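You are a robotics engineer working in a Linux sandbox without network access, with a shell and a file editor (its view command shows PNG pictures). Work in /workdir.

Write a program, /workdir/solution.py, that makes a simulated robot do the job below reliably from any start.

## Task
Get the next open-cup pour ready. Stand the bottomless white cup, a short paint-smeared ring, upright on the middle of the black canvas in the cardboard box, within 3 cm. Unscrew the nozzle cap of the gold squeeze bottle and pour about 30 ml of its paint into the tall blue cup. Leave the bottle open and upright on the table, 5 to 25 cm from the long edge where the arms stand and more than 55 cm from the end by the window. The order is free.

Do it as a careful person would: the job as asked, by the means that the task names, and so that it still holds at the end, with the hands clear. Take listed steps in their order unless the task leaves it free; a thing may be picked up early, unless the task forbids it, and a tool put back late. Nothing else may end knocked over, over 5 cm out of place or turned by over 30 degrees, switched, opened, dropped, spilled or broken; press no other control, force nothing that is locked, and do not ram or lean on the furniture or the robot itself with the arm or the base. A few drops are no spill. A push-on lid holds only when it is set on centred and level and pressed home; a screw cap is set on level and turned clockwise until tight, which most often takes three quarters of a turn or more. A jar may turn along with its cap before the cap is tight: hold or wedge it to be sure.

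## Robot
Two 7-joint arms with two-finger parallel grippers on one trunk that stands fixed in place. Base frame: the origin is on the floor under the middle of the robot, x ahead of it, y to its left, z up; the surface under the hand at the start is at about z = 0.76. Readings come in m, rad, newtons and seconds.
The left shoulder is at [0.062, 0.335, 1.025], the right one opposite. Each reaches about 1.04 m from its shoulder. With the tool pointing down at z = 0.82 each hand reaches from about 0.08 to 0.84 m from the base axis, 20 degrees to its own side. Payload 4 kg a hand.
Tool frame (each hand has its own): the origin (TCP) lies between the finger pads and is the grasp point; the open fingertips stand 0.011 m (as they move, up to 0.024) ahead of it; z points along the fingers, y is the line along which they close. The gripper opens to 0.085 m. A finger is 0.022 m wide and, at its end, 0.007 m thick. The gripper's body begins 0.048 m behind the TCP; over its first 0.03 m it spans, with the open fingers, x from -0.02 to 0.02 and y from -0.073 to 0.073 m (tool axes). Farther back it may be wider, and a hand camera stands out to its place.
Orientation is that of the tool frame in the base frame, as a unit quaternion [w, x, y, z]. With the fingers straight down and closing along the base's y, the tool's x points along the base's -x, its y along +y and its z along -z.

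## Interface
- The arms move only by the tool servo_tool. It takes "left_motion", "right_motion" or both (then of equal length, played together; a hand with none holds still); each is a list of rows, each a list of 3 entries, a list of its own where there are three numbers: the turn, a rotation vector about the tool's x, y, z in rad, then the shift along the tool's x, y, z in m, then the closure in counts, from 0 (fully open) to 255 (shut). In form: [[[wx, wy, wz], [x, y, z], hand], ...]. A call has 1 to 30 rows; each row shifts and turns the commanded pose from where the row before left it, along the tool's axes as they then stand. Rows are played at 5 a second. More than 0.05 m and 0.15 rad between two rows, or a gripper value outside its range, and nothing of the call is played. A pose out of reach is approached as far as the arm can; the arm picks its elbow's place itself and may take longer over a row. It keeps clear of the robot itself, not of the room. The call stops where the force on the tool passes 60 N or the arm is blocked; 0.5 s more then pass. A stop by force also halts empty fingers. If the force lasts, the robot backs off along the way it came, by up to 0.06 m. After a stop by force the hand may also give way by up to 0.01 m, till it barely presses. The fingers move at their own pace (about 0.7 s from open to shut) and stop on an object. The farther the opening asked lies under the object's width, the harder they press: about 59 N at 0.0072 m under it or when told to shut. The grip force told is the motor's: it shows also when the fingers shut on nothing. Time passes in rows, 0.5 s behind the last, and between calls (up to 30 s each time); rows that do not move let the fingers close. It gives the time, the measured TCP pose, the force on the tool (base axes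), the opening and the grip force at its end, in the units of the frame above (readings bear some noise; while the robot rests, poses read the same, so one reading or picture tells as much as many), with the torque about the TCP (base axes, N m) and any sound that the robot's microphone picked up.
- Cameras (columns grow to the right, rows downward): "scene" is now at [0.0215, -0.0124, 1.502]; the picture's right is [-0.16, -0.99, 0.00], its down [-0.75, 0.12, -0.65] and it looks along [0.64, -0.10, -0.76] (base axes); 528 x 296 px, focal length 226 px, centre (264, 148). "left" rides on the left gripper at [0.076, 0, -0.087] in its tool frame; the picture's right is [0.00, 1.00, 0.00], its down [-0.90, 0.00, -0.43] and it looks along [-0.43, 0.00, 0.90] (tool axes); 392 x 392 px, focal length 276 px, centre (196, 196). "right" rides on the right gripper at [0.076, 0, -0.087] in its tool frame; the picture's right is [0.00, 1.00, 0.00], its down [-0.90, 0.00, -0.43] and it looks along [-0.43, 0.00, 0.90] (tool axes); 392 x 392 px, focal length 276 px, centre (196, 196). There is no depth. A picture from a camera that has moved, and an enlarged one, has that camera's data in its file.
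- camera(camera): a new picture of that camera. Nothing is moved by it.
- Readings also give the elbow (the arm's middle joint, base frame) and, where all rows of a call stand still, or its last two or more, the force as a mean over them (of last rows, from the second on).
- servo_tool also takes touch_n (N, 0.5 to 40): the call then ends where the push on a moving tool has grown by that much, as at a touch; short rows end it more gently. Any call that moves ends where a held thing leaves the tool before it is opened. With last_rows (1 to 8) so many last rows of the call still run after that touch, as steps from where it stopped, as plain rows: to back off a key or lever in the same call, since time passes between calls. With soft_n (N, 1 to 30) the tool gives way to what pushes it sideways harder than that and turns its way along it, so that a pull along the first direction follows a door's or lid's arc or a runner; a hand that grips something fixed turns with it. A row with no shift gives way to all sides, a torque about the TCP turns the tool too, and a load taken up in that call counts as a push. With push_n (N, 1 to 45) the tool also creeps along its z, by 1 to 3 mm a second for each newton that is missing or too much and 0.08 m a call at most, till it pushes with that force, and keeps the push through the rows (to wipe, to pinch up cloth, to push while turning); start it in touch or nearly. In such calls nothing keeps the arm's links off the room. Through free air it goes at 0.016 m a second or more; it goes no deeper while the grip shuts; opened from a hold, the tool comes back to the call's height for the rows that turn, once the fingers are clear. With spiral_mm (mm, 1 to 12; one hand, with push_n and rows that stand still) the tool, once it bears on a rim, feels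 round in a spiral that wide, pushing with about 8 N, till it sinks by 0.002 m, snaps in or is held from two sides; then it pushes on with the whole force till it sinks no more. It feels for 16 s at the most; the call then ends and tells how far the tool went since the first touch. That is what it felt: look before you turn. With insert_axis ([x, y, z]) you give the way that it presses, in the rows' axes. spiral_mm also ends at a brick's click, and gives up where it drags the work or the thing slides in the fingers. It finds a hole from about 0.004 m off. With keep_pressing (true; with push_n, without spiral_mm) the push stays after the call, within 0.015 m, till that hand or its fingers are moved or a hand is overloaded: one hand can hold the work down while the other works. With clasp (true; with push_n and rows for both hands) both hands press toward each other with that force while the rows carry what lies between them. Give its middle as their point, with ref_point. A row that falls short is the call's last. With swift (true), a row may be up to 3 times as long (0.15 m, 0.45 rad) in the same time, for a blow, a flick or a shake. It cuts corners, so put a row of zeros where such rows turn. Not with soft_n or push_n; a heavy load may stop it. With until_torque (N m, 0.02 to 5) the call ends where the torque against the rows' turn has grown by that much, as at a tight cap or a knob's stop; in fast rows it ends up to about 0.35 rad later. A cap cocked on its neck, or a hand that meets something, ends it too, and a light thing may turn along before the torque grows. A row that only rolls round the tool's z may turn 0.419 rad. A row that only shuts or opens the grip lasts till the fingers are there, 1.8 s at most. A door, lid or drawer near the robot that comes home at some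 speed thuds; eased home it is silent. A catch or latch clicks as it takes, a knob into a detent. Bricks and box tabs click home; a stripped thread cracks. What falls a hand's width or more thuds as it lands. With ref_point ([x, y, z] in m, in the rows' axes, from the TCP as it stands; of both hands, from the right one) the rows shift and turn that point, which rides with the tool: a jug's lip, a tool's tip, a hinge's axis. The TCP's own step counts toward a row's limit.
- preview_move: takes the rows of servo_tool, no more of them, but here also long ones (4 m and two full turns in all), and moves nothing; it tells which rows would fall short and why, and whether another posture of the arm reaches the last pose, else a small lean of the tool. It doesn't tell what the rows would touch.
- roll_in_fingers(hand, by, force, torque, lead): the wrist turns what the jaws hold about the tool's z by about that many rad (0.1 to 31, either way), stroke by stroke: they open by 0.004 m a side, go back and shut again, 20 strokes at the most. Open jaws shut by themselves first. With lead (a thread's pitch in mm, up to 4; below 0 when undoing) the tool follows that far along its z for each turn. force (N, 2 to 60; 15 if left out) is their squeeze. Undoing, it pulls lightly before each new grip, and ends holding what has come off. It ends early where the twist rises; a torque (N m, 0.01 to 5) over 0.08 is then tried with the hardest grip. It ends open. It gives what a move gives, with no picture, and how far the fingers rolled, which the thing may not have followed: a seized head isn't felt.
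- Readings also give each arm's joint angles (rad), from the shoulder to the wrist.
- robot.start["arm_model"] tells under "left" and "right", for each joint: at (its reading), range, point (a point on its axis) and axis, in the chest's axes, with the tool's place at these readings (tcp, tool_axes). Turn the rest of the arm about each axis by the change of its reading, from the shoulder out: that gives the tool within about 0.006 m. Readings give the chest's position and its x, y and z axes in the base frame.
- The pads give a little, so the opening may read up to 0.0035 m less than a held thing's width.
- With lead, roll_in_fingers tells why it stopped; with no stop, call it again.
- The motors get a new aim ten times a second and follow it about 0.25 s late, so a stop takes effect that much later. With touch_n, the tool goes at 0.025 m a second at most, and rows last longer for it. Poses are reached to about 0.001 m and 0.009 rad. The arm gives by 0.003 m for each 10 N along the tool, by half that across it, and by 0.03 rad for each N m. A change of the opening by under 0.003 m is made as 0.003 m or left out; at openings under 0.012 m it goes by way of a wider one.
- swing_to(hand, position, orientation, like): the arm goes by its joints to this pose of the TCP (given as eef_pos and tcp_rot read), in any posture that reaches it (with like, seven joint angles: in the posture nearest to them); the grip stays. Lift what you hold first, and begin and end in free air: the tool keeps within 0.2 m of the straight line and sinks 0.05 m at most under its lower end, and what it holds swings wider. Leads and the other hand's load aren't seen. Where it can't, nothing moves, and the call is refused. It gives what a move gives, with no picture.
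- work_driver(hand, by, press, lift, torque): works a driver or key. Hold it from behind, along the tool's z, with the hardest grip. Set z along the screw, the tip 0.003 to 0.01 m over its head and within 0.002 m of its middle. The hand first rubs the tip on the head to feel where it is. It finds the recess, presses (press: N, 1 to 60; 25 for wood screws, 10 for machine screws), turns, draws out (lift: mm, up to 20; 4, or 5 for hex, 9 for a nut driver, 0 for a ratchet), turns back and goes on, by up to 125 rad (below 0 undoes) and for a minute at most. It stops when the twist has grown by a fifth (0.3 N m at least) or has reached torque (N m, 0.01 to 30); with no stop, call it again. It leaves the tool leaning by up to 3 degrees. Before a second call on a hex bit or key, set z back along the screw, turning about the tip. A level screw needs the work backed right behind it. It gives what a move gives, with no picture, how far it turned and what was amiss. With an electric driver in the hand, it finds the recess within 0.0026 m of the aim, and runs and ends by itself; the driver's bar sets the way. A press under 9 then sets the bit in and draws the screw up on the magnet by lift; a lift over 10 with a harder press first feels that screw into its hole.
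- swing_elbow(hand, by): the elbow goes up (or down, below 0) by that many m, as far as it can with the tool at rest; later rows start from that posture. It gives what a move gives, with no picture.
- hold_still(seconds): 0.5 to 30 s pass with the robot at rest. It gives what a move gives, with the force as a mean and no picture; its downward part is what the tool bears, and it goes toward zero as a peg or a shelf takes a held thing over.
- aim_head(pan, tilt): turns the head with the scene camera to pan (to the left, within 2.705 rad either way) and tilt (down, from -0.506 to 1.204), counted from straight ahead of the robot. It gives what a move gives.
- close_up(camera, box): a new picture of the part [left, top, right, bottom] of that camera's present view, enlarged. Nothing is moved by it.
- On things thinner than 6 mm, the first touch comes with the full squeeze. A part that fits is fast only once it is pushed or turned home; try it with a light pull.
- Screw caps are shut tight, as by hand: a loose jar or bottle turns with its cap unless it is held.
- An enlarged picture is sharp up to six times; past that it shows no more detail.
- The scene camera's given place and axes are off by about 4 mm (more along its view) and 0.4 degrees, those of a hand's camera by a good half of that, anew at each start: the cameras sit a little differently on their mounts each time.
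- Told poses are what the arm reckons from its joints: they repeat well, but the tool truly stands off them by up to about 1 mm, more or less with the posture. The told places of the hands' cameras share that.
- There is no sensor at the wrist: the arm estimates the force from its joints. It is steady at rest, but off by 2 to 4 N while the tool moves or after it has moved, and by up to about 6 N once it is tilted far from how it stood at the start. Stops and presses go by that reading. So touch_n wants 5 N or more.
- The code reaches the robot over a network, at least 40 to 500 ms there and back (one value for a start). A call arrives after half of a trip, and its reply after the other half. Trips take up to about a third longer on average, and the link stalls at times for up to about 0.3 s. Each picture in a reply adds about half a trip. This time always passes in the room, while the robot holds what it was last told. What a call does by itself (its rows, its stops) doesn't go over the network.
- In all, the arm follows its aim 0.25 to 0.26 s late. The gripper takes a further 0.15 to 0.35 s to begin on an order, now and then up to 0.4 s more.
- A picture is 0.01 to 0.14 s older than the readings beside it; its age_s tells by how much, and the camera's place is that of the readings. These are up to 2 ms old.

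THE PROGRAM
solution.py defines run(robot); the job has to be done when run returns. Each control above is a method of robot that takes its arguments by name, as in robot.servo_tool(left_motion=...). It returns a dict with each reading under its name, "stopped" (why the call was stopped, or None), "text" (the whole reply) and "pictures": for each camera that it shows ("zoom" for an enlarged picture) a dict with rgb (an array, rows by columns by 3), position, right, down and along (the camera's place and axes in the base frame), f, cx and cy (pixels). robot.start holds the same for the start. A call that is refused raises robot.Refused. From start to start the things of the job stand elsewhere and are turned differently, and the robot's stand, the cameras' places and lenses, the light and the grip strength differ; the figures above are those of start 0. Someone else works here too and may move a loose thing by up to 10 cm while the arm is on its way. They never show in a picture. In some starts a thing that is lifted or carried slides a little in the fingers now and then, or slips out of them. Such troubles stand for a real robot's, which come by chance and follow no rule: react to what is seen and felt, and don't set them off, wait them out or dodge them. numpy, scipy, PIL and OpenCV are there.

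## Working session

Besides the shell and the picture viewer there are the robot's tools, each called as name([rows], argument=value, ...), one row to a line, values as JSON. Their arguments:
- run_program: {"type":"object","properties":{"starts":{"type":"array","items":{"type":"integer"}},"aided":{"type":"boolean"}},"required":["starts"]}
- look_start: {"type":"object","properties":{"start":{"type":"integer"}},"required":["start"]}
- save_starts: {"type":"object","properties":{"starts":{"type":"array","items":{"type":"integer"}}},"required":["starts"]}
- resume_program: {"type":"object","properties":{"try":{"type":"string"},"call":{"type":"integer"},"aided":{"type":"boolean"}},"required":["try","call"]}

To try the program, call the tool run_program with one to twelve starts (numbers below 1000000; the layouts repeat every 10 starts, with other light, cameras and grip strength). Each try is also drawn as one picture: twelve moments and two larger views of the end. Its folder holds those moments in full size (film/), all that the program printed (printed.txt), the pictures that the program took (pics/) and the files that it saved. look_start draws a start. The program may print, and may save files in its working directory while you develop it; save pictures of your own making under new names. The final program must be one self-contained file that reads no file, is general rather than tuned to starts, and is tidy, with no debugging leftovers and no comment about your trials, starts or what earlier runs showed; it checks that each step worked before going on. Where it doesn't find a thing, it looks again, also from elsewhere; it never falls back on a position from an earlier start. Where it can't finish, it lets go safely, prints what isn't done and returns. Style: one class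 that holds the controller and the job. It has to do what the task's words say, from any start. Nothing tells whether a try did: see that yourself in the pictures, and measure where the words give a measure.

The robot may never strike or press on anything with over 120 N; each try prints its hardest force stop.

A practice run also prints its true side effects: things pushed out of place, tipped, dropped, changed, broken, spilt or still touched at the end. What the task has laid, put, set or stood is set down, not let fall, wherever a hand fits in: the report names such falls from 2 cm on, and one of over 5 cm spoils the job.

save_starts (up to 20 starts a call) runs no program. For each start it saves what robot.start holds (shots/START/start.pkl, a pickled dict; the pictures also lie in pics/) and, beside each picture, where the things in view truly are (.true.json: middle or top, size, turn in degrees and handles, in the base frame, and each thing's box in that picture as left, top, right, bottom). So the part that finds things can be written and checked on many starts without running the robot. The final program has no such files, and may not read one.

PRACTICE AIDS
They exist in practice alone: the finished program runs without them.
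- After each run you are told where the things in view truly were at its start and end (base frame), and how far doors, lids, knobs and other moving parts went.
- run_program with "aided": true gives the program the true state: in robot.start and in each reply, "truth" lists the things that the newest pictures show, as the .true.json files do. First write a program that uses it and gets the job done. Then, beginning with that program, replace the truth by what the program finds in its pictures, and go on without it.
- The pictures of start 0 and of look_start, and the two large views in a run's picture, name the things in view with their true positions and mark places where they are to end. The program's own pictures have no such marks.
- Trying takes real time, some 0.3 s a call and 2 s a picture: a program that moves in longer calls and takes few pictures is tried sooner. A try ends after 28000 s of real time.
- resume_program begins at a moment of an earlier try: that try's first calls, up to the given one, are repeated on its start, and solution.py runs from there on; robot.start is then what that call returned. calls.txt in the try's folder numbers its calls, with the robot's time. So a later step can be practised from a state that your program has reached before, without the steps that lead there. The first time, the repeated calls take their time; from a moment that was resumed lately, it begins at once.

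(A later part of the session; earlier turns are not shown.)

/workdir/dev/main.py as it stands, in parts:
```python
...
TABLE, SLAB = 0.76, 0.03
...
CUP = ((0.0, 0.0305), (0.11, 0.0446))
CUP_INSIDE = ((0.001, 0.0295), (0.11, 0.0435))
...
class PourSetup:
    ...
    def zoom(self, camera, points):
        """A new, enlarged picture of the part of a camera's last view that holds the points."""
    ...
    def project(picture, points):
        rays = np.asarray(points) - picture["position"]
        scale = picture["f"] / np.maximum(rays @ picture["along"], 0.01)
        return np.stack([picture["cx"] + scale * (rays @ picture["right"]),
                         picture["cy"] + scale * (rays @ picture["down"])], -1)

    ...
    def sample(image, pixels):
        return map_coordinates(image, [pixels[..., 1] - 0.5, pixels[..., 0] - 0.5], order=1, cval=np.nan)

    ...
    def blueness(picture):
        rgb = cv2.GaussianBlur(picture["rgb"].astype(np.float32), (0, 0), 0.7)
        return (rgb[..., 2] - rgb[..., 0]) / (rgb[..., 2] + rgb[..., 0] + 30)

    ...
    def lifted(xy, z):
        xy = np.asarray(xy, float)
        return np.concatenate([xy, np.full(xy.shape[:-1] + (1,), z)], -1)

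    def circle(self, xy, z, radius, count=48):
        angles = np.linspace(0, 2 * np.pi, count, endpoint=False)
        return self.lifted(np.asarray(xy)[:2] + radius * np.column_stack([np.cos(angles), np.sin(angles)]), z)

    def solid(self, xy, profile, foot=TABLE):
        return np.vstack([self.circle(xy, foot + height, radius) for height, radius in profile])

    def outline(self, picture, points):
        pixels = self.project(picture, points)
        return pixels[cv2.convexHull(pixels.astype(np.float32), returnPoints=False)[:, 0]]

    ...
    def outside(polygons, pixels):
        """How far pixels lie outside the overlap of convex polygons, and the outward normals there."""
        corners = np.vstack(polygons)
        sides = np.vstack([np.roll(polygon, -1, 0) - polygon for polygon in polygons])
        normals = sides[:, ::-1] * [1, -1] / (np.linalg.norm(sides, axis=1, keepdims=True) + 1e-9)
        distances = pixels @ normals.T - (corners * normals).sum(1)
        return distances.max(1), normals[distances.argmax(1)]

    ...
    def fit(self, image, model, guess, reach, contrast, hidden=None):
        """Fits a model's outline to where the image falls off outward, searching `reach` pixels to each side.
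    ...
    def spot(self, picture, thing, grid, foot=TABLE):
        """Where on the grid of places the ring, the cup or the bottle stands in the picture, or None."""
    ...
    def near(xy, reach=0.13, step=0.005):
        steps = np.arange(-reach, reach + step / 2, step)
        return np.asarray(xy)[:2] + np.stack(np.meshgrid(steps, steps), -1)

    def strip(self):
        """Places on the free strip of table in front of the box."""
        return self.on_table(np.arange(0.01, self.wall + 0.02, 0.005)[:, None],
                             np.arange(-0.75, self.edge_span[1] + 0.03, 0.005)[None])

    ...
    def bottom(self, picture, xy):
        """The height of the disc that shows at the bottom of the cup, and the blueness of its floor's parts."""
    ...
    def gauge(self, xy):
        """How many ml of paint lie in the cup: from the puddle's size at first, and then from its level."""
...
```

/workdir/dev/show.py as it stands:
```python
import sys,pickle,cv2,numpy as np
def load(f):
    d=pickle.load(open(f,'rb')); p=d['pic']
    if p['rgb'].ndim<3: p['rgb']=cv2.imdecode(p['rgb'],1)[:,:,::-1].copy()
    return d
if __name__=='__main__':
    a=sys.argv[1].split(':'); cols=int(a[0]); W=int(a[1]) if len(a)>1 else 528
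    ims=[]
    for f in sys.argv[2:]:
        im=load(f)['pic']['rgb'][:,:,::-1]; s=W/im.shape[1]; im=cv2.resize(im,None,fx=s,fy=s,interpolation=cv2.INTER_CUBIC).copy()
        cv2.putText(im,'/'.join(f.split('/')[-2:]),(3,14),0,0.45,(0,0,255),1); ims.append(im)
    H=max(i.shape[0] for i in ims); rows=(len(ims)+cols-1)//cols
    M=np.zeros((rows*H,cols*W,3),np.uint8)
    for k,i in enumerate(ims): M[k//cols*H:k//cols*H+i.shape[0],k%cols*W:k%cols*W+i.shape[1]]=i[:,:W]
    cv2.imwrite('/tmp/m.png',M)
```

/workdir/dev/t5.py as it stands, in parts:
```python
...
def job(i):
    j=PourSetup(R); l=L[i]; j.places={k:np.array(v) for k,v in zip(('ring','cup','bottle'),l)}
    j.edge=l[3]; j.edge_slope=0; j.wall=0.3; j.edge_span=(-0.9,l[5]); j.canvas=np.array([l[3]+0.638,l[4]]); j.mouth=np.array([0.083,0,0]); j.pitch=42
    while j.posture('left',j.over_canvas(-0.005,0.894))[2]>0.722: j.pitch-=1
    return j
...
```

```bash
        """Finds the canvas with the head camera, and the steepest pitch of the hand that still reaches it."""
        guess = self.on_table(self.wall + 0.33, 0.0)
        for pan, tilt in ((0.0, 0.92), (0.0, 0.7), (0.25, 0.8)):
            self.aim_head(pan, tilt)
            self.look("scene")
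            self.canvas = self.find_canvas(self.zoom("scene", self.circle(guess, CANVAS_TOP, 0.36)), guess, 0.2)
            if self.canvas is not None:
                for self.pitch in range(42, 25, -1):
                    if self.posture("left", self.over_canvas(-0.005, CANVAS_TOP + RING_GRIP + 0.02))[2] < 0.722:
                        break
                return
        raise RuntimeError("the canvas was not found")

    def refine_canvas(self):
        xy = self.find_canvas(self.look("left"), self.canvas, 0.11)
        if xy is None:
            raise RuntimeError("the canvas is not seen from above")
        self.canvas = xy

    def way_to_ring(self, xy, heading):
        """The left hand's poses down to a ring: aloft, far, close, gripping, and aloft again."""
        axes = self.axes(heading, self.pitch)
        grasp = self.lifted(xy, TABLE + RING_GRIP)
        far, close = grasp - 0.12 * axes[:, 2], grasp - 0.07 * axes[:, 2]
        return [(position, axes) for position in (self.lifted(far[:2], 1.1), far, close, grasp, self.lifted(xy, 1.1))]

    def plan_ring(self, xy):
        options = [(self.room("left", self.filled(self.way_to_ring(xy, heading)), skip=["ring"]),
                    abs(heading + 50) * 5e-5, heading) for heading in range(-170, 180, 10)]
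        return self.choose(options, "take the ring")

    def take_ring(self, close, grasp):
        self.move("left", close)
        if self.play("left", [grasp], step=0.01, touch_n=10):
            self.move("left", close)
            raise RuntimeError("the hand met something on its way to the ring")
        self.take("left", "ring", RING_WIDTH, 0.006)

    def pick_ring(self):
        xy = self.survey("ring")
        self.glance("cup", "bottle")
        heading = self.plan_ring(xy)
        aloft, far = self.way_to_ring(xy, heading)[:2]
        self.swing("left", aloft)
        self.grip("left", OPEN)
        self.move("left", far)
        self.move("left", self.way_to_ring(self.track("left", "ring", settle=False), heading)[2])
        _, _, close, grasp, aloft = self.way_to_ring(self.track("left", "ring"), heading)
        self.take_ring(close, grasp)
        self.move("left", self.raised("left", TABLE + 0.09), step=0.012)
        self.move("left", aloft)

    def ring_on_canvas(self):
        xy = self.spot(self.look("left"), "ring", self.near(self.canvas, 0.14), CANVAS_TOP)
        self.ring_in_box = xy is not None
        if xy is None:
            raise RuntimeError("the ring is not seen upright on the canvas")
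        return xy

    def place_ring(self):
        if self.canvas is None:
            self.survey_canvas()
        if not (self.held["left"] or self.ring_in_box):
            self.pick_ring()
        standing = CANVAS_TOP + RING_GRIP
        self.lift_clear("left")
        self.swing("left", self.over_canvas(0.3, ALOFT))
        self.ring_in_box = True
        self.refine_canvas()
        self.move("left", self.over_canvas(0.2, 1.06), self.over_canvas(0.12, 1.0))
        self.raise_elbow("left", 0.01)
        if not self.held["left"]:
            xy = self.ring_on_canvas()
            self.grip("left", OPEN)
            self.take_ring(self.over_canvas(0.05, 0.92, xy), self.over_canvas(0, standing, xy))
            self.move("left", self.over_canvas(0.01, standing + 0.02, xy), step=0.01)
        self.move("left", self.over_canvas(0.02, 0.925), self.over_canvas(0, standing + 0.02), step=0.025)
        self.set_down("left", self.over_canvas(0, standing))
        self.release("left", OPEN)
        self.places.pop("ring")
        self.move("left", self.over_canvas(0.05, 0.92), step=0.015)
        self.move("left", self.over_canvas(0.12, 1.0))
        xy = self.ring_on_canvas()
        self.move("left", self.over_canvas(0.2, 1.06), self.over_canvas(0.3, ALOFT))
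        self.refine_canvas()
        if np.linalg.norm(xy - self.canvas) > 0.018:
            raise RuntimeError("the ring stands off the middle of the canvas")

    # ------------------------------------------------------------ the bottle

    def beside(self, xy, heading, back=0.0, lift=0.0):
        """The right hand's pose for a bottle that stands at xy, or this far back and up from it."""
        axes = self.axes(heading)
        return self.lifted(xy, TABLE + BOTTLE_GRIP + lift) - back * axes[:, 2], axes

    def heading(self):
        pointing = self.pose("right")[1][:, 2]
        return math.degrees(math.atan2(pointing[1], pointing[0]))

    def way_to_bottle(self, xy, heading):
        return [self.beside(xy, heading, back, lift) for back, lift in ((0.11, 0.2), (0.11, 0), (0.06, 0), (0, 0))]

    def plan_bottle(self, xy):
        options = [(self.room("right", self.filled(self.way_to_bottle(xy, heading)), AROUND_BOTTLE, skip=["bottle"]),
                    abs(heading - 80) * 1e-4, heading) for heading in range(10, 160, 5)]
        return self.choose(options, "take the bottle")

    def take_bottle(self, heading):
        """Finds the bottle from close by and grips it."""
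        self.move("right", *self.way_to_bottle(self.track("right", "bottle"), heading)[2:], step=0.012)
        self.take("right", "bottle", BOTTLE_WIDTH, 0.009)
        self.check_seat()

    def hold_bottle(self):
        """Has the right hand hold the bottle from the side, in a new grip if it has slid in the old one."""
        if self.held["right"]:
            self.check_seat()
            if abs(self.slide) > 0.012:
                self.stand_bottle([(self.pose("right")[0][:2], self.heading())])
                self.regrip()
            return
        self.park("left")
        self.park("right")
        xy = self.survey("bottle")
        self.glance("cup")
        heading = self.plan_bottle(xy)
        aloft, far = self.way_to_bottle(xy, heading)[:2]
        self.grip("right", AROUND_BOTTLE)
        self.move("right", (self.lifted(aloft[0][:2], 1.1), aloft[1]), aloft)
        self.raise_elbow("right")
        self.move("right", far)
        self.move("right", self.way_to_bottle(self.track("right", "bottle", settle=False), heading)[2], step=0.02)
        self.take_bottle(heading)

    def leave_standing(self):
        """Opens the fingers round the bottle that stands in them and draws them back."""
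        xy, heading = self.pose("right")[0][:2], self.heading()
        self.release("right", AROUND_BOTTLE)
        self.move("right", self.beside(xy, heading, 0.06), step=0.015)

    def regrip(self):
        self.leave_standing()
        self.take_bottle(self.heading())

    def way_with_bottle(self, xy, heading, height=0.0):
        """A free way for the upright bottle to at least this height over a place: low if it can be, or None."""
        start, first = self.pose("right")[0][:2], self.heading()
        options = []
        for lift in {max(0.03, height), max(0.14, height)}:
            ends = self.beside(start, first, 0, lift), self.beside(xy, heading, 0, lift)
            ways = [(0, list(ends))]
            for via in range(45, 140, 15):
                turning = abs(via - first) + abs(via - heading) - abs(heading - first)
                ways.append((turning + 20, [ends[0], self.beside(start, via, 0, lift), self.beside(xy, via, 0, lift), ends[1]]))
            options += [(self.room("right", self.filled(way), BOTTLE_WIDTH), 0.05 * lift + 2e-5 * turning, way)
                        for turning, way in ways]
        return next(iter(self.ranked(options, 0.025)), None)

    def carry_bottle(self, way):
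        self.move("right", way[0], step=0.02)
        self.move("right", *way[1:], step=0.025)
        self.raise_elbow("right")
        self.check_seat()

    def stand_bottle(self, choices):
        """Stands the bottle, without letting go, at the first (place, heading) to which there is a way."""
        for xy, heading in choices[:40]:
            way = self.way_with_bottle(xy, heading)
            if way:
                self.carry_bottle(way)
                self.set_down("right", self.beside(xy, heading), max(self.slide, 0.0) + 0.012)
                return
        raise RuntimeError("there is no way to a place for the bottle")

    def places_for_bottle(self, depths, ys, enough, fits=lambda xy: True):
        """The (place, heading) at which the bottle can be stood and let go, the near and roomy ones first."""
        here, first = self.pose("right")[0][:2], self.heading()
        options = []
        for xy in filter(fits, (self.on_table(depth, y) for depth in depths for y in ys)):
            for heading in range(30, 140, 15):
                holding = self.room("right", [self.beside(xy, heading, 0, lift) for lift in (0, 0.135)], BOTTLE_WIDTH)
                leaving = self.room("right", [self.beside(xy, heading, 0.06, lift) for lift in (0, 0.2)], AROUND_BOTTLE)
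                cost = 0.03 * np.linalg.norm(xy - here) + 3e-5 * abs(heading - first) + 0.05 * abs(self.depth(xy) - 0.15)
                options.append((min(holding, leaving), cost, (xy, heading)))
        return self.ranked(options, enough)

    def over_cap(self, xy, heading, height):
        """The left hand's pose over a place, fingers down and closing along the heading."""
        options = [(self.lifted(xy, height), self.axes(heading + side, 90)) for side in (90, -90)]
        return min(options, key=lambda pose: abs(self.posture("left", pose)[0][6]))

    def bring_bottle_into_reach(self):
        """Moves the bottle, if need be, to where the left hand gets over its cap."""
        def in_reach(xy):
            return self.posture("left", self.over_cap(xy, 90, TABLE + 0.22))[2] < 0.712

        position = self.pose("right")[0]
        if in_reach(position[:2]) and position[2] < TABLE + BOTTLE_GRIP + 0.005 and self.depth(position) < self.wall - 0.09:
            return
        self.glance("cup")
        self.stand_bottle(self.places_for_bottle(np.arange(0.06, 0.21, 0.035), np.arange(-0.32, 0.25, 0.04), 0.05, in_reach))
        self.regrip()

    def unscrew(self):
        xy, heading = self.pose("right")[0][:2], self.heading()
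        hover = self.over_cap(xy, heading, TABLE + 0.22)
        self.swing("left", (np.array([0.36, 0.15, 1.08]), hover[1]))
        self.move("left", (self.lifted(xy + 0.06 * (SHOULDER["left"][:2] - xy), TABLE + 0.25), hover[1]), hover)
        self.grip("left", AROUND_CAP)
        if self.play("left", [self.over_cap(xy, heading, TABLE + CAP_FOOT + CAP_GRIP)], step=0.01, touch_n=10):
            raise RuntimeError("the fingers met the cap from above")
        if abs(self.grip("left", CAP_WIDTH - 0.003) - CAP_WIDTH) > 0.004 or self.state["left_grip_force"] < 3:
            raise RuntimeError("the fingers missed the cap")
        for _ in range(3):
            reply = self.call("roll_in_fingers", hand="left", by=-12, force=30, torque=1.5, lead=-3)
            self.closure["left"] = 255 if reply["left_opening"] < CAP_WIDTH + 0.002 else 120
            if "come off" in reply["text"]:
                break
        else:
            raise RuntimeError("the cap did not come off")
        self.held["left"] = "cap", self.state["left_opening"]
        self.move("left", self.raised("left", TABLE + 0.215), step=0.01)

    def put_aside(self):
        """Stands what the left hand holds on a free place of the table."""
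        if not self.held["left"]:
            return
        thing = self.held["left"][0]
        grip, opening, aloft = (CAP_GRIP, AROUND_CAP, 0.215) if thing == "cap" else (RING_GRIP, OPEN, 0.34)
        if thing == "ring":
            self.lift_clear("left")
        position, axes = self.pose("left")
        self.glance("cup")
        right = self.body("right", self.pose("right"), BOTTLE_WIDTH)
        options = []
        for depth in np.arange(0.06, self.wall - 0.05, 0.04):
            for y in np.arange(-0.2, self.edge_span[1] - 0.1, 0.04):
                xy = self.on_table(depth, y)
                poses = [(self.lifted(xy, TABLE + height), axes) for height in (grip, 0.1, aloft)]
                options.append((self.room("left", poses, opening, other=right), 0.03 * np.linalg.norm(xy - position[:2]), poses))
        down, _, over = self.choose(options, f"put the {thing} down", 0.06)
        self.move("left", over)
        self.set_down("left", down)
        self.release("left", opening)
        self.move("left", over)

    def open_bottle(self):
        self.hold_bottle()
        if self.capped and not self.held["left"]:
            self.bring_bottle_into_reach()
            self.unscrew()
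        self.put_aside()
        self.check_seat()
        if self.capped:
            raise RuntimeError("the cap is still on the bottle")

    def leave_bottle(self):
        self.hold_bottle()
        self.park("left")
        self.glance("cup")
        ys = np.arange(max(self.edge_span[0] + 0.6, -0.5), self.edge_span[1] - 0.1, 0.04)
        self.stand_bottle(self.places_for_bottle((0.11, 0.15, 0.19), ys, 0.04))
        self.leave_standing()
        if not 0.07 < self.depth(self.track("right", "bottle")) < 0.23:
            raise RuntimeError("the bottle stands outside its strip")

    # -------------------------------------------------------------- the pour

    def tilted(self, plan, tilt):
        """The right hand's pose with the bottle tilted over the cup; at no tilt it waits beside it."""
        xy, heading, sign = plan
        axes = self.axes(heading, 0, sign * tilt)
        forward = sign * self.axes(heading)[:, 1]
        tilts = (0, 25, 50, 60, 70, 80, 90)
        short = np.interp(tilt, tilts, (0.105, 0.05, 0.004, 0.004, 0.004, 0.004, 0.004))
        height = np.interp(tilt, tilts, (0.185, 0.145, 0.095, 0.08, 0.06, 0.042, 0.03))
        lip = self.lifted(xy, TABLE + CUP[1][0] + height) - short * forward
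        return lip - axes @ (self.mouth + [0, sign * MOUTH_RADIUS, 0]), axes

    def watching(self, bearing, lift=0.0):
        """The left hand's pose with its camera looking down into the cup from a bearing."""
        axes = self.axes(bearing + 180, 55)
        outward = self.axes(bearing)[:, 2]
        return self.lifted(self.places["cup"], TABLE + 0.39 + lift) + 0.115 * outward - axes @ CAMERA, axes

    def plan_pour(self):
        """The right hand's heading, the side to which it rolls, and the bearing from which the left one watches."""
        options = []
        for heading in range(30, 155, 10):
            for sign in (1, -1):
                poses = [self.tilted((self.places["cup"], heading, sign), tilt) for tilt in (0, 25, 50, 70, 90, 115)]
                margin = self.room("right", poses, BOTTLE_WIDTH, skip=["cup"])
                if margin > 0:
                    right = np.vstack([self.body("right", pose, BOTTLE_WIDTH) for pose in poses])
                    for bearing in (heading, heading - sign * 30, heading - sign * 60):
                        watch = self.room("left", [self.watching(bearing, lift) for lift in (0, 0.1)], skip=["cup"], other=right)
                        cost = abs(heading - 90) * 5e-5 + abs(bearing - heading) * 3e-5
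                        options.append((min(margin, 2 * watch), cost, (heading, sign, bearing)))
        for heading, sign, bearing in self.ranked(options):
            waiting = self.tilted((self.places["cup"], heading, sign), 0)[0]
            way = self.way_with_bottle(waiting[:2], heading, waiting[2] - TABLE - BOTTLE_GRIP)
            if way:
                return heading, sign, bearing, way
        raise RuntimeError("there is no room to pour")

    def tilt_to(self, plan, tilt):
        """Rolls the bottle from its present tilt to another, along the way that keeps it clear of the cup."""
        now = math.degrees(math.acos(np.clip(self.pose("right")[1][2, 0], -1, 1)))
        stops = sorted((stop for stop in (25, 50, 70, 90) if min(now, tilt) + 3 < stop < max(now, tilt) - 3), reverse=tilt < now)
        self.move("right", *(self.tilted(plan, stop) for stop in [*stops, tilt]), turn=0.14)

    def stream(self, plan, tilt):
        """Steers the tilt for a slow, even flow until the dose is about in; returns the last tilt."""
        readings = []
        for _ in range(90):
            self.tilt_to(plan, tilt)
            self.poured = self.gauge(plan[0])
            readings.append((self.state["clock"], self.poured))
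            rate = max(0.0, np.polyfit(*zip(*readings[-3:]), 1)[0]) if len(readings) > 1 else 0.0
            self.say("    flow", round(tilt, 1), round(self.poured, 1), round(rate, 2), self.last_share)  # DEV
            if self.poured + 1.2 * rate > DOSE or tilt > FULL_TILT:
                break
            wanted = np.clip((DOSE - self.poured) / 4, 1.0, 2.2)
            tilt += 4 if tilt < 76 and self.poured < 0.3 else np.clip(1.2 * (wanted - rate), -4, 2)
        return tilt

    def meter(self, plan):
        """Pours until the settled level in the cup shows the dose."""
        picture, xy = self.look_into_cup(plan[0])
        plan = (xy, *plan[1:])
        if self.empty is None:
            level, tints = self.bottom(picture, xy)
            if level is None:
                raise RuntimeError("the floor of the cup is not seen")
            self.empty = level, np.median(tints)
            self.say("    empty", self.empty, self.last_share)  # DEV
        tilt = DRY_TILT + 10
        for _ in range(4):
            if self.poured > DOSE - 3:
                return
            tilt = self.stream(plan, tilt)
            self.tilt_to(plan, DRY_TILT + 10)
            self.call("hold_still", seconds=2.5)
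            self.poured = self.gauge(xy)
            self.say("    settled", round(self.poured, 1), self.last_share)  # DEV
        if self.poured <= DOSE - 3:
            raise RuntimeError(f"only {self.poured:.0f} ml have come out")

    def pour(self):
        if self.poured > DOSE - 3:
            return
        self.hold_bottle()
        self.glance("cup")
        heading, sign, bearing, way = self.plan_pour()
        self.lift_clear("left")
        self.swing("left", self.watching(bearing, 0.1))
        self.track("left", "cup", settle=False)
        self.carry_bottle(way)
        self.move("left", self.watching(bearing))
        plan = self.track("left", "cup"), heading, sign
        try:
            self.move("right", self.tilted(plan, 0))
            self.tilt_to(plan, DRY_TILT)
            self.check_seat()
            if abs(self.slide) > 0.012:
                raise RuntimeError("the bottle has slid in the fingers")
            self.meter(plan)
        finally:
            if self.held["right"]:
                self.tilt_to(plan, 0)

    # --------------------------------------------------------------- the job

    def get_ready(self):
        self.park("right")
        self.park("left")
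        for pan, tilt in ((0.0, 0.92), (-0.2, 0.8), (0.2, 1.05)):
            self.aim_head(pan, tilt)
            if self.find_table(self.look("scene")):
                break
        else:
            raise RuntimeError("the table and the box were not found")
        self.survey("cup")
        self.survey("bottle")

    def let_go(self):
        """Feels down with whatever a hand still holds until it stands, and opens that hand."""
        for hand in SIDE:
            if self.held[hand]:
                position, axes = self.pose(hand)
                self.play(hand, [(self.lifted(position[:2], TABLE + 0.02), axes)], step=0.004, touch_n=6)
                self.release(hand, OPEN)
            self.park(hand)

    def attempt(self, step, tries=4):
        """Tries a step until it works, with the empty hands drawn back after each failure."""
        for _ in range(tries):
            try:
                step()
                return True
            except RuntimeError as trouble:
                print(f"{step.__name__}: {trouble}")
                self.say("TROUBLE", trouble), self.look("scene"), self.look("left"), self.look("right")  # DEV
            for hand in SIDE:
                with suppress(RuntimeError):
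                    self.park(hand)
        return False

    def run(self):
        if not self.attempt(self.get_ready):
            print("Not done: the whole job.")
            return
        undone = []
        if not self.attempt(self.place_ring):
            undone.append("standing the ring on the canvas")
            self.attempt(self.put_aside)
        if not self.attempt(self.open_bottle):
            undone += ["opening the bottle", "pouring"]
        elif not self.attempt(self.pour):
            undone.append("pouring")
        if not self.attempt(self.leave_bottle):
            undone.append("leaving the bottle in its place")
        if not self.attempt(self.let_go):
            undone.append("drawing the hands clear")
        print(f"The blue cup holds about {self.poured:.0f} ml.")
        print("Not done: " + "; ".join(undone) + "." if undone else "The job is done.")


def run(robot):
    PourSetup(robot).run()
'''
s=head+tail
s=s.replace('def over_canvas(self, back, height, xy=None, pitch=None):','def over_canvas(self, back, height, xy=None):').replace('pitch or self.pitch','self.pitch')
open('main.py','w').write(s)
E
python - <<'E'
s=open('/workdir/dev/t5.py').read()
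s=s.replace('j.pitch=j.ring_pitch(); return j','''j.pitch=42
    while j.posture('left',j.over_canvas(-0.005,0.894))[2]>0.722: j.pitch-=1
    return j''')
open('/workdir/dev/t5.py','w').write(s)
E
cd /workdir/dev; cat > t9.py <<'E'
import sys,glob,json,time
from t5 import *
from show import load
j=job(0)
for f in sorted(glob.glob('../runs/0*/p[0-9]*.pkl')):
    if sys.argv[1:] and not any(a in f for a in sys.argv[1:]): continue
    d=load(f); s=d['s']
    if d['cam']=='right' and not d['zoom'] and 0.045<s['right_opening']<0.055 and d['truth']:
        j.state=s; j.look=lambda c:d['pic']; t0=time.time()
        try: r=j.check_seat()
        except RuntimeError: r=-1
        P,A=j.pose('right'); b=d['truth']['gold paint bottle']; c=d['truth']['gold paint bottle nozzle cap']
        bc=A.T@(b['centre']-P); cc=A.T@(c['centre']-P); on=np.linalg.norm(bc-cc)<0.095
        print(f[8:-4],np.array(j.last_share),'mouth',j.mouth*1000,'true',(bc+(cc-bc)*0.079/0.089 if on else bc+[0.079,0,0])*1000,'on' if on else 'OFF',b['tilt'],j.capped,round(time.time()-t0,2))
E
python t9.py
cat > t11.py <<'E'
import sys,glob,pickle,time
from t5 import *
from show import load
j=job(0)
for fs in (['006_start0/'+n for n in 't88 t90 t92 t94 t96 u00 u01 u02 u03 u04 u05 u06 u07 u08 u09 u10 u11'.split()]+['007_start0/'+n for n in 'v00 v01 v02 v9'.split()],['011_start24/p089','011_start24/p094']):
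    j.empty=None
    for f in fs:
        d=load(f'../runs/{f}.pkl'); j.zoom=lambda *a:d['pic']; t0=time.time()
        if j.empty is None:
            xy=np.array([0.452,0.037]) if '006' in f else np.array([0.378,-0.013]); xy=j.spot(d['pic'],'cup',j.near(xy,0.03)); j.places['cup']=xy
            p,xy=j.look_into_cup(xy); l,t=j.bottom(p,xy); j.empty=l,np.median(t); print('empty',j.empty,j.last_share,t.std())
        p,xy2=j.look_into_cup(xy); sh=j.last_share[1]
        v=j.gauge(xy); print(f,d['s']['clock'],(xy2-xy)*1000,round(sh,2),'V %.1f'%v,j.last_share[0]*1000,round(j.last_share[1],2),round(time.time()-t0,2))
E
python t11.py
```

```text
009_start21/p058 [0.165 0.001 0.003 0.091 0.432] mouth [82.  0.  3.] true [82.988  0.433 -0.25 ] on 0 True 0.02
009_start21/p067 [ 0.32  -0.002 -0.002  0.092  0.323] mouth [85.  0. -2.] true [83.088  1.088 -0.8  ] on 1 True 0.02
009_start21/p073 [ 0.334 -0.002 -0.001  0.424  0.314] mouth [85.  0. -1.] true [82.201  0.294 -0.006] OFF 0 False 0.02
011_start21/p075 [ 0.234 -0.002  0.002  0.084  0.367] mouth [85.  0.  2.] true [84.189  0.045  0.17 ] on 0 True 0.02
011_start21/p083 [0.166 0.001 0.004 0.089 0.44 ] mouth [82.  0.  4.] true [83.788  0.247  0.315] on 0 True 0.02
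011_start21/p091 [ 0.177 -0.001  0.002  0.082  0.433] mouth [84.  0.  2.] true [83.788 -0.206  0.598] on 0 True 0.02
011_start21/p099 [0.163 0.    0.004 0.088 0.423] mouth [83.  0.  4.] true [83.502 -0.177 -0.205] on 0 True 0.02
011_start21/p107 [0.167 0.    0.004 0.084 0.431] mouth [83.  0.  4.] true [83.4    0.308  0.236] on 0 True 0.02
011_start21/p112 [ 0.236 -0.003  0.002  0.088  0.412] mouth [86.  0.  2.] true [84.088  0.059  0.497] on 0 True 0.02
011_start24/p058 [ 0.381 -0.004 -0.001  0.091  0.345] mouth [87.  0. -1.] true [83.888  0.265  1.975] on 0 True 0.02
011_start24/p063 [ 0.389 -0.004 -0.001  0.093  0.33 ] mouth [87.  0. -1.] true [83.306 -0.677  2.04 ] on 0 True 0.02
011_start24/p069 [ 0.396 -0.004 -0.001  0.098  0.316] mouth [87.  0. -1.] true [83.688 -0.396  2.086] on 0 True 0.02
011_start24/p075 [ 0.4   -0.004 -0.002  0.391  0.333] mouth [87.  0. -2.] true [82.7   -0.305  1.199] OFF 0 False 0.02
011_start24/p092 [ 0.319 -0.004 -0.001  0.414  0.314] mouth [87.  0. -1.] true [83.4   -0.107  1.199] OFF 0 False 0.01
011_start24/p095 [ 0.289 -0.004  0.002  0.45   0.426] mouth [87.  0.  2.] true [82.519  0.833  1.495] OFF 55 False 0.01
011_start24/p104 [ 0.354 -0.004 -0.     0.403  0.324] mouth [87.  0. -0.] true [83.202 -0.197  1.909] OFF 0 False 0.01
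011_start26/p081 [ 0.326 -0.001 -0.     0.105  0.351] mouth [84.  0. -0.] true [82.002 -0.314  0.856] on 0 True 0.02
011_start26/p085 [0.22  0.027 0.001 0.112 0.4  ] mouth [56.  0.  1.] true [53.39   0.454  0.931] on 1 True 0.02
011_start26/p091 [0.296 0.027 0.003 0.112 0.377] mouth [56.  0.  3.] true [53.549  0.2    3.071] on 0 True 0.02
011_start26/p095 [0.288 0.026 0.003 0.112 0.377] mouth [57.  0.  3.] true [54.193  0.007  1.917] on 0 True 0.02
011_start26/p103 [0.311 0.02  0.004 0.111 0.321] mouth [63.  0.  4.] true [59.993 -0.18   6.54 ] on 1 True 0.02
011_start26/p107 [0.297 0.021 0.004 0.107 0.31 ] mouth [62.  0.  4.] true [59.686 -0.551  6.344] on 4 True 0.02
011_start26/p114 [0.285 0.02  0.003 0.107 0.303] mouth [63.  0.  3.] true [59.368  0.247  6.522] on 4 True 0.02
011_start26/p118 [0.307 0.021 0.004 0.108 0.313] mouth [62.  0.  4.] true [59.487  0.113  6.432] on 4 True 0.02
011_start26/p125 [0.306 0.021 0.004 0.108 0.312] mouth [62.  0.  4.] true [59.107 -0.207  6.756] on 5 True 0.02
011_start26/p129 [0.291 0.02  0.004 0.108 0.316] mouth [63.  0.  4.] true [59.9   -0.224  6.113] on 5 True 0.02
011_start26/p136 [0.284 0.021 0.004 0.109 0.303] mouth [62.  0.  4.] true [59.3   -0.25   6.216] on 4 True 0.02
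011_start26/p140 [0.306 0.021 0.004 0.11  0.307] mouth [62.  0.  4.] true [59.707 -0.434  6.454] on 4 True 0.02
011_start26/p147 [0.282 0.02  0.003 0.108 0.311] mouth [63.  0.  3.] true [59.3    0.2    6.213] on 4 True 0.02
011_start26/p151 [0.297 0.021 0.004 0.108 0.314] mouth [62.  0.  4.] true [59.5   -0.132  6.313] on 4 True 0.02
011_start26/p158 [0.305 0.021 0.004 0.109 0.313] mouth [62.  0.  4.] true [59.273  0.     6.851] on 4 True 0.02
011_start26/p162 [0.294 0.02  0.003 0.109 0.317] mouth [63.  0.  3.] true [59.8    0.1    6.713] on 4 True 0.02
011_start26/p169 [0.301 0.021 0.004 0.108 0.313] mouth [62.  0.  4.] true [59.3   -0.175  6.327] on 4 True 0.02
011_start27/p083 [ 0.192 -0.004 -0.004  0.092  0.378] mouth [87.  0. -4.] true [84.288 -0.041  4.168] on 0 True 0.02
011_start27/p088 [0.207 0.001 0.011 0.094 0.328] mouth [82.  0. 11.] true [83.709 -0.155  4.433] on 0 True 0.02
011_start27/p094 [0.213 0.002 0.006 0.099 0.346] mouth [81.  0.  6.] true [84.192  0.093  3.916] on 0 True 0.02
011_start27/p100 [0.214 0.001 0.005 0.433 0.304] mouth [82.  0.  5.] true [84.217  0.69   2.669] OFF 0 False 0.02
011_start27/p117 [ 0.227  0.004 -0.001  0.434  0.335] mouth [79.  0. -1.] true [79.9  1.7 -0.6] OFF 2 False 0.02
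011_start27/p120 [ 0.234  0.007 -0.008  0.433  0.381] mouth [76.  0. -8.] true [77.926  0.383 -2.3  ] OFF 55 False 0.02
011_start27/p129 [ 0.217  0.008 -0.002  0.46   0.393] mouth [75.  0. -2.] true [77.1  0.2 -1.8] OFF 3 False 0.02
011_start27/p136 [ 0.221  0.008 -0.002  0.463  0.392] mouth [75.  0. -2.] true [77.8  0.1 -2.1] OFF 3 False 0.02
011_start27/p140 [ 0.291  0.005 -0.006  0.455  0.399] mouth [78.  0. -6.] true [77.2    1.193 -1.705] OFF 3 False 0.02
011_start27/p147 [ 0.224  0.007 -0.002  0.46   0.394] mouth [76.  0. -2.] true [78.   0.1 -2.3] OFF 3 False 0.02
011_start27/p151 [ 0.216  0.007 -0.002  0.458  0.394] mouth [76.  0. -2.] true [77.8  0.5 -2.3] OFF 3 False 0.02
011_start27/p158 [ 0.22   0.007 -0.001  0.459  0.386] mouth [76.  0. -1.] true [77.8  0.9 -1.9] OFF 3 False 0.02
011_start27/p162 [ 0.215  0.007 -0.002  0.46   0.395] mouth [76.  0. -2.] true [77.1  0.2 -2.8] OFF 3 False 0.02
011_start27/p169 [ 0.215  0.008 -0.     0.462  0.389] mouth [75.  0. -0.] true [77.8  0.2 -2.2] OFF 3 False 0.02
empty (np.float64(0.7602042036448678), np.float32(0.24460575)) (array([0.76, 0.03, 0.  ]), np.float64(1.0)) 0.02964593
006_start0/t88 194.7 [ 0.005 -0.003] 0.78 V 0.0 [760.204  29.844   0.479] 1.0 0.17
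006_start0/t90 196.4 [0.013 0.005] 0.76 V 0.0 [759.997  29.886   0.461] 1.0 0.09
006_start0/t92 198.1 [ 0.011 -0.034] 0.78 V 0.0 [760.151  29.853   0.476] 1.0 0.08
006_start0/t94 199.8 [ 0.003 -0.025] 0.76 V 0.0 [760.115  29.862   0.479] 1.0 0.08
006_start0/t96 201.6 [ 0.015 -0.04 ] 0.81 V 5.6 [758.113  30.608   0.891] 0.93 0.09
006_start0/u00 201.6 [ 0.002 -0.032] 0.8 V 6.8 [757.722  30.998   1.335] 0.85 0.1
006_start0/u01 204.4 [ 0.037 -0.021] 0.8 V 9.6 [762.127  30.459   1.636] 0.72 0.14
006_start0/u02 206.5 [-0.001 -0.032] 0.79 V 11.6 [766.532  29.869   1.513] 0.85 0.1
006_start0/u03 208.9 [ 0.025 -0.009] 0.78 V 19.7 [767.195  30.118   1.192] 0.96 0.1
006_start0/u04 211.6 [ 0.012 -0.003] 0.8 V 13.7 [765.12   30.904   0.707] 1.0 0.1
006_start0/u05 214.7 [ 0.007 -0.021] 0.8 V 16.1 [765.962  31.162   0.674] 0.98 0.09
006_start0/u06 217.9 [ 0.021 -0.011] 0.81 V 18.4 [766.732  30.967   0.54 ] 0.98 0.09
006_start0/u07 221.5 [ 0.023 -0.014] 0.8 V 20.9 [767.594  31.165   0.537] 1.0 0.09
006_start0/u08 225.4 [ 0.015 -0.013] 0.8 V 19.9 [767.273  31.091   0.481] 1.0 0.09
006_start0/u09 229.6 [ 0.02  -0.023] 0.82 V 21.6 [767.842  31.141   0.643] 0.94 0.1
006_start0/u10 234.2 [ 0.001 -0.022] 0.79 V 26.7 [769.583  31.168   0.409] 0.98 0.09
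006_start0/u11 238.9 [0.029 0.017] 0.81 V 26.1 [769.377  31.336   0.596] 0.91 0.09
007_start0/v00 246.6 [-0.109 -0.092] 0.79 V 30.5 [770.868  31.588   0.392] 1.0 0.08
007_start0/v01 248.9 [-0.119 -0.06 ] 0.82 V 30.7 [770.911  31.565   0.359] 1.0 0.09
007_start0/v02 251.2 [-0.123 -0.104] 0.81 V 31.2 [771.108  31.529   0.378] 1.0 0.08
007_start0/v9 268.3 [-0.214 -0.304] 0.89 V 31.0 [771.029  31.468   0.299] 1.0 0.08
empty (np.float64(0.7653096622938937), np.float32(0.18691152)) (array([0.765, 0.029, 0.001]), np.float64(1.0)) 0.022422485
011_start24/p089 190.3 [-0.153  0.197] 0.44 V 0.0 [765.31   29.042   0.574] 1.0 0.29
011_start24/p094 196.8 [-0.41  -1.324] 0.45 V 0.0 [765.957  28.973   0.467] 1.0 0.14
```

```bash
cd /workdir/dev; cat > ed.py <<'E'
import re
class Ed:
    def __init__(s,f='/workdir/dev/main.py'): s.f=f; s.s=open(f).read()
    def rep(s,old,new):
        assert s.s.count(old)==1,(s.s.count(old),old)
        s.s=s.s.replace(old,new)
    def method(s,name,new):
        m=re.search(r'    (?:@staticmethod\n    )?def '+name+r'\(.*?(?=\n    def |\n    @static|\n    # ---|\n\ndef run)',s.s,re.S)
        assert m,name
        s.s=s.s[:m.start()]+(new.strip('\n')+'\n' if new else '')+s.s[m.end()+(0 if new else 1):]
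    def save(s): open(s.f,'w').write(s.s)
E
python - <<'E'
from ed import Ed
e=Ed()
e.method('look_into_cup','''
    def look_into_cup(self, expected):
        """From an enlarged picture: the height of the disc at the cup's bottom, and the blueness of its floor's parts."""
        def rim(values):
            return [self.outline(picture, self.circle(values[:2], TABLE + CUP[1][0], values[2], 96))]

        def disc(values):
            return [self.outline(picture, self.circle(xy + values[2] * picture["right"][:2], values[0], values[1], 96))]

        def hidden(pixels):
            return self.outside(rim([*xy, CUP[1][1] - 0.004]), pixels)[0] > 0

        picture = self.zoom("left", self.solid(expected, ((0, 0.035), (0.11, 0.052))))
        image = self.blueness(picture)
        (*xy, radius), share = self.fit(image, rim, (*expected, CUP[1][1]), 14, 0.05)
        if share < 0.5 or np.linalg.norm(xy - expected) > 0.005:
            raise RuntimeError("the cup is no longer where it was")
        self.last_share = np.round(1000 * (xy - expected), 2), round(1000 * radius, 2), round(float(share), 2)  # DEV
        fits = [self.fit(-image, disc, (TABLE + height, np.interp(height, *zip(*CUP_INSIDE)), 0), 12, 0.04, hidden)
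                for height in (0.002, 0.012)]
        values, share = max(fits, key=lambda found: found[1])
        self.last_share += np.round(1000 * values, 2), round(float(share), 2)  # DEV
        floor = self.near(xy, CUP_INSIDE[0][1], 0.002).reshape(-1, 2)
        floor = floor[np.linalg.norm(floor - xy, axis=1) < CUP_INSIDE[0][1] - 0.002]
        floor = self.project(picture, self.lifted(floor, self.empty[0] if self.empty else values[0]))
        return values[0] if share > 0.3 else None, self.sample(image, floor[~hidden(floor)])
''')
e.method('bottom','')
e.rep('self.bottom(self.look_into_cup(xy)[0], xy)','self.look_into_cup(xy)')
e.rep('''        picture, xy = self.look_into_cup(plan[0])
        plan = (xy, *plan[1:])
        if self.empty is None:
            level, tints = self.bottom(picture, xy)
''','''        if self.empty is None:
            level, tints = self.look_into_cup(plan[0])
''')
e.rep('self.poured = self.gauge(xy)','self.poured = self.gauge(plan[0])')
e.save()
E
cat > t11.py <<'E'
import sys,glob,pickle,time
from t5 import *
from show import load
j=job(0)
for fs in (['006_start0/'+n for n in 't88 t90 t92 t94 t96 u00 u01 u02 u03 u04 u05 u06 u07 u08 u09 u10 u11'.split()]+['007_start0/'+n for n in 'v00 v01 v02 v9'.split()],['011_start24/p089','011_start24/p094']):
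    j.empty=None
    for f in fs:
        d=load(f'../runs/{f}.pkl'); j.zoom=lambda *a:d['pic']; t0=time.time()
        if j.empty is None:
            xy=np.array([0.452,0.037]) if '006' in f else np.array([0.378,-0.013]); xy=j.spot(d['pic'],'cup',j.near(xy,0.03)); j.places['cup']=xy
            l,t=j.look_into_cup(xy); j.empty=l,np.median(t); print('empty',j.empty,t.std())
        v=j.gauge(xy); print(f,d['s']['clock'],'V %.1f'%v,*j.last_share,round(time.time()-t0,2))
E
python t11.py
```

```text
empty (np.float64(0.7599462807871853), np.float32(0.24297242)) 0.02975927
006_start0/t88 194.7 V 0.0 [-0.01 -0.01] 44.68 0.82 [759.95  29.83   0.46] 1.0 0.11
006_start0/t90 196.4 V 0.0 [ 0.   -0.01] 44.68 0.84 [760.    29.84   0.44] 1.0 0.04
006_start0/t92 198.1 V 0.0 [-0.03 -0.03] 44.68 0.85 [759.91  29.84   0.44] 1.0 0.05
006_start0/t94 199.8 V 0.0 [-0.01 -0.  ] 44.67 0.82 [759.99  29.83   0.47] 1.0 0.05
006_start0/t96 201.6 V 5.4 [-0.02 -0.03] 44.68 0.85 [757.99  30.57   0.87] 0.94 0.06
006_start0/u00 201.6 V 6.8 [-0.03 -0.04] 44.69 0.85 [757.98  30.86   1.31] 0.91 0.06
006_start0/u01 204.4 V 9.5 [ 0.02 -0.01] 44.66 0.85 [763.03  30.28   1.64] 0.73 0.08
006_start0/u02 206.5 V 11.6 [-0.02 -0.03] 44.68 0.85 [766.24  29.91   1.49] 0.88 0.06
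006_start0/u03 208.9 V 19.3 [-0.02 -0.01] 44.68 0.85 [766.79  30.16   1.13] 0.98 0.06
006_start0/u04 211.6 V 13.5 [-0.02 -0.02] 44.69 0.85 [764.8   30.93   0.72] 1.0 0.05
006_start0/u05 214.7 V 16.1 [-0.03 -0.04] 44.69 0.85 [765.7   31.16   0.63] 0.98 0.05
006_start0/u06 217.9 V 18.3 [-0.01 -0.02] 44.68 0.85 [766.46  30.97   0.55] 0.98 0.05
006_start0/u07 221.5 V 21.2 [ 0.02 -0.  ] 44.67 0.85 [767.44  31.16   0.58] 1.0 0.05
006_start0/u08 225.4 V 19.5 [-0.02 -0.02] 44.68 0.85 [766.88  31.16   0.51] 1.0 0.05
006_start0/u09 229.6 V 20.9 [-0.01 -0.04] 44.68 0.85 [767.35  31.24   0.71] 0.88 0.05
006_start0/u10 234.2 V 25.8 [-0.03 -0.03] 44.68 0.85 [769.01  31.26   0.4 ] 0.96 0.05
006_start0/u11 238.9 V 26.4 [0.01 0.  ] 44.67 0.85 [769.22  31.34   0.63] 0.92 0.05
007_start0/v00 246.6 V 30.9 [-0.12 -0.05] 44.66 0.88 [770.75  31.54   0.27] 1.0 0.05
007_start0/v01 248.9 V 31.0 [-0.1  -0.03] 44.65 0.88 [770.78  31.54   0.28] 1.0 0.05
007_start0/v02 251.2 V 30.9 [-0.13 -0.06] 44.66 0.88 [770.75  31.54   0.26] 1.0 0.05
007_start0/v9 268.3 V 29.3 [-0.17 -0.18] 44.74 1.0 [770.21  31.54   0.18] 1.0 0.05
empty (np.float64(0.7643701315482287), np.float32(0.18563443)) 0.02251261
011_start24/p089 190.3 V 0.0 [-0.37 -0.34] 43.99 1.0 [764.37  29.08   0.01] 1.0 0.13
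011_start24/p094 196.8 V 0.0 [-0.4  -0.42] 43.86 0.79 [764.7   29.04  -0.08] 1.0 0.05
```

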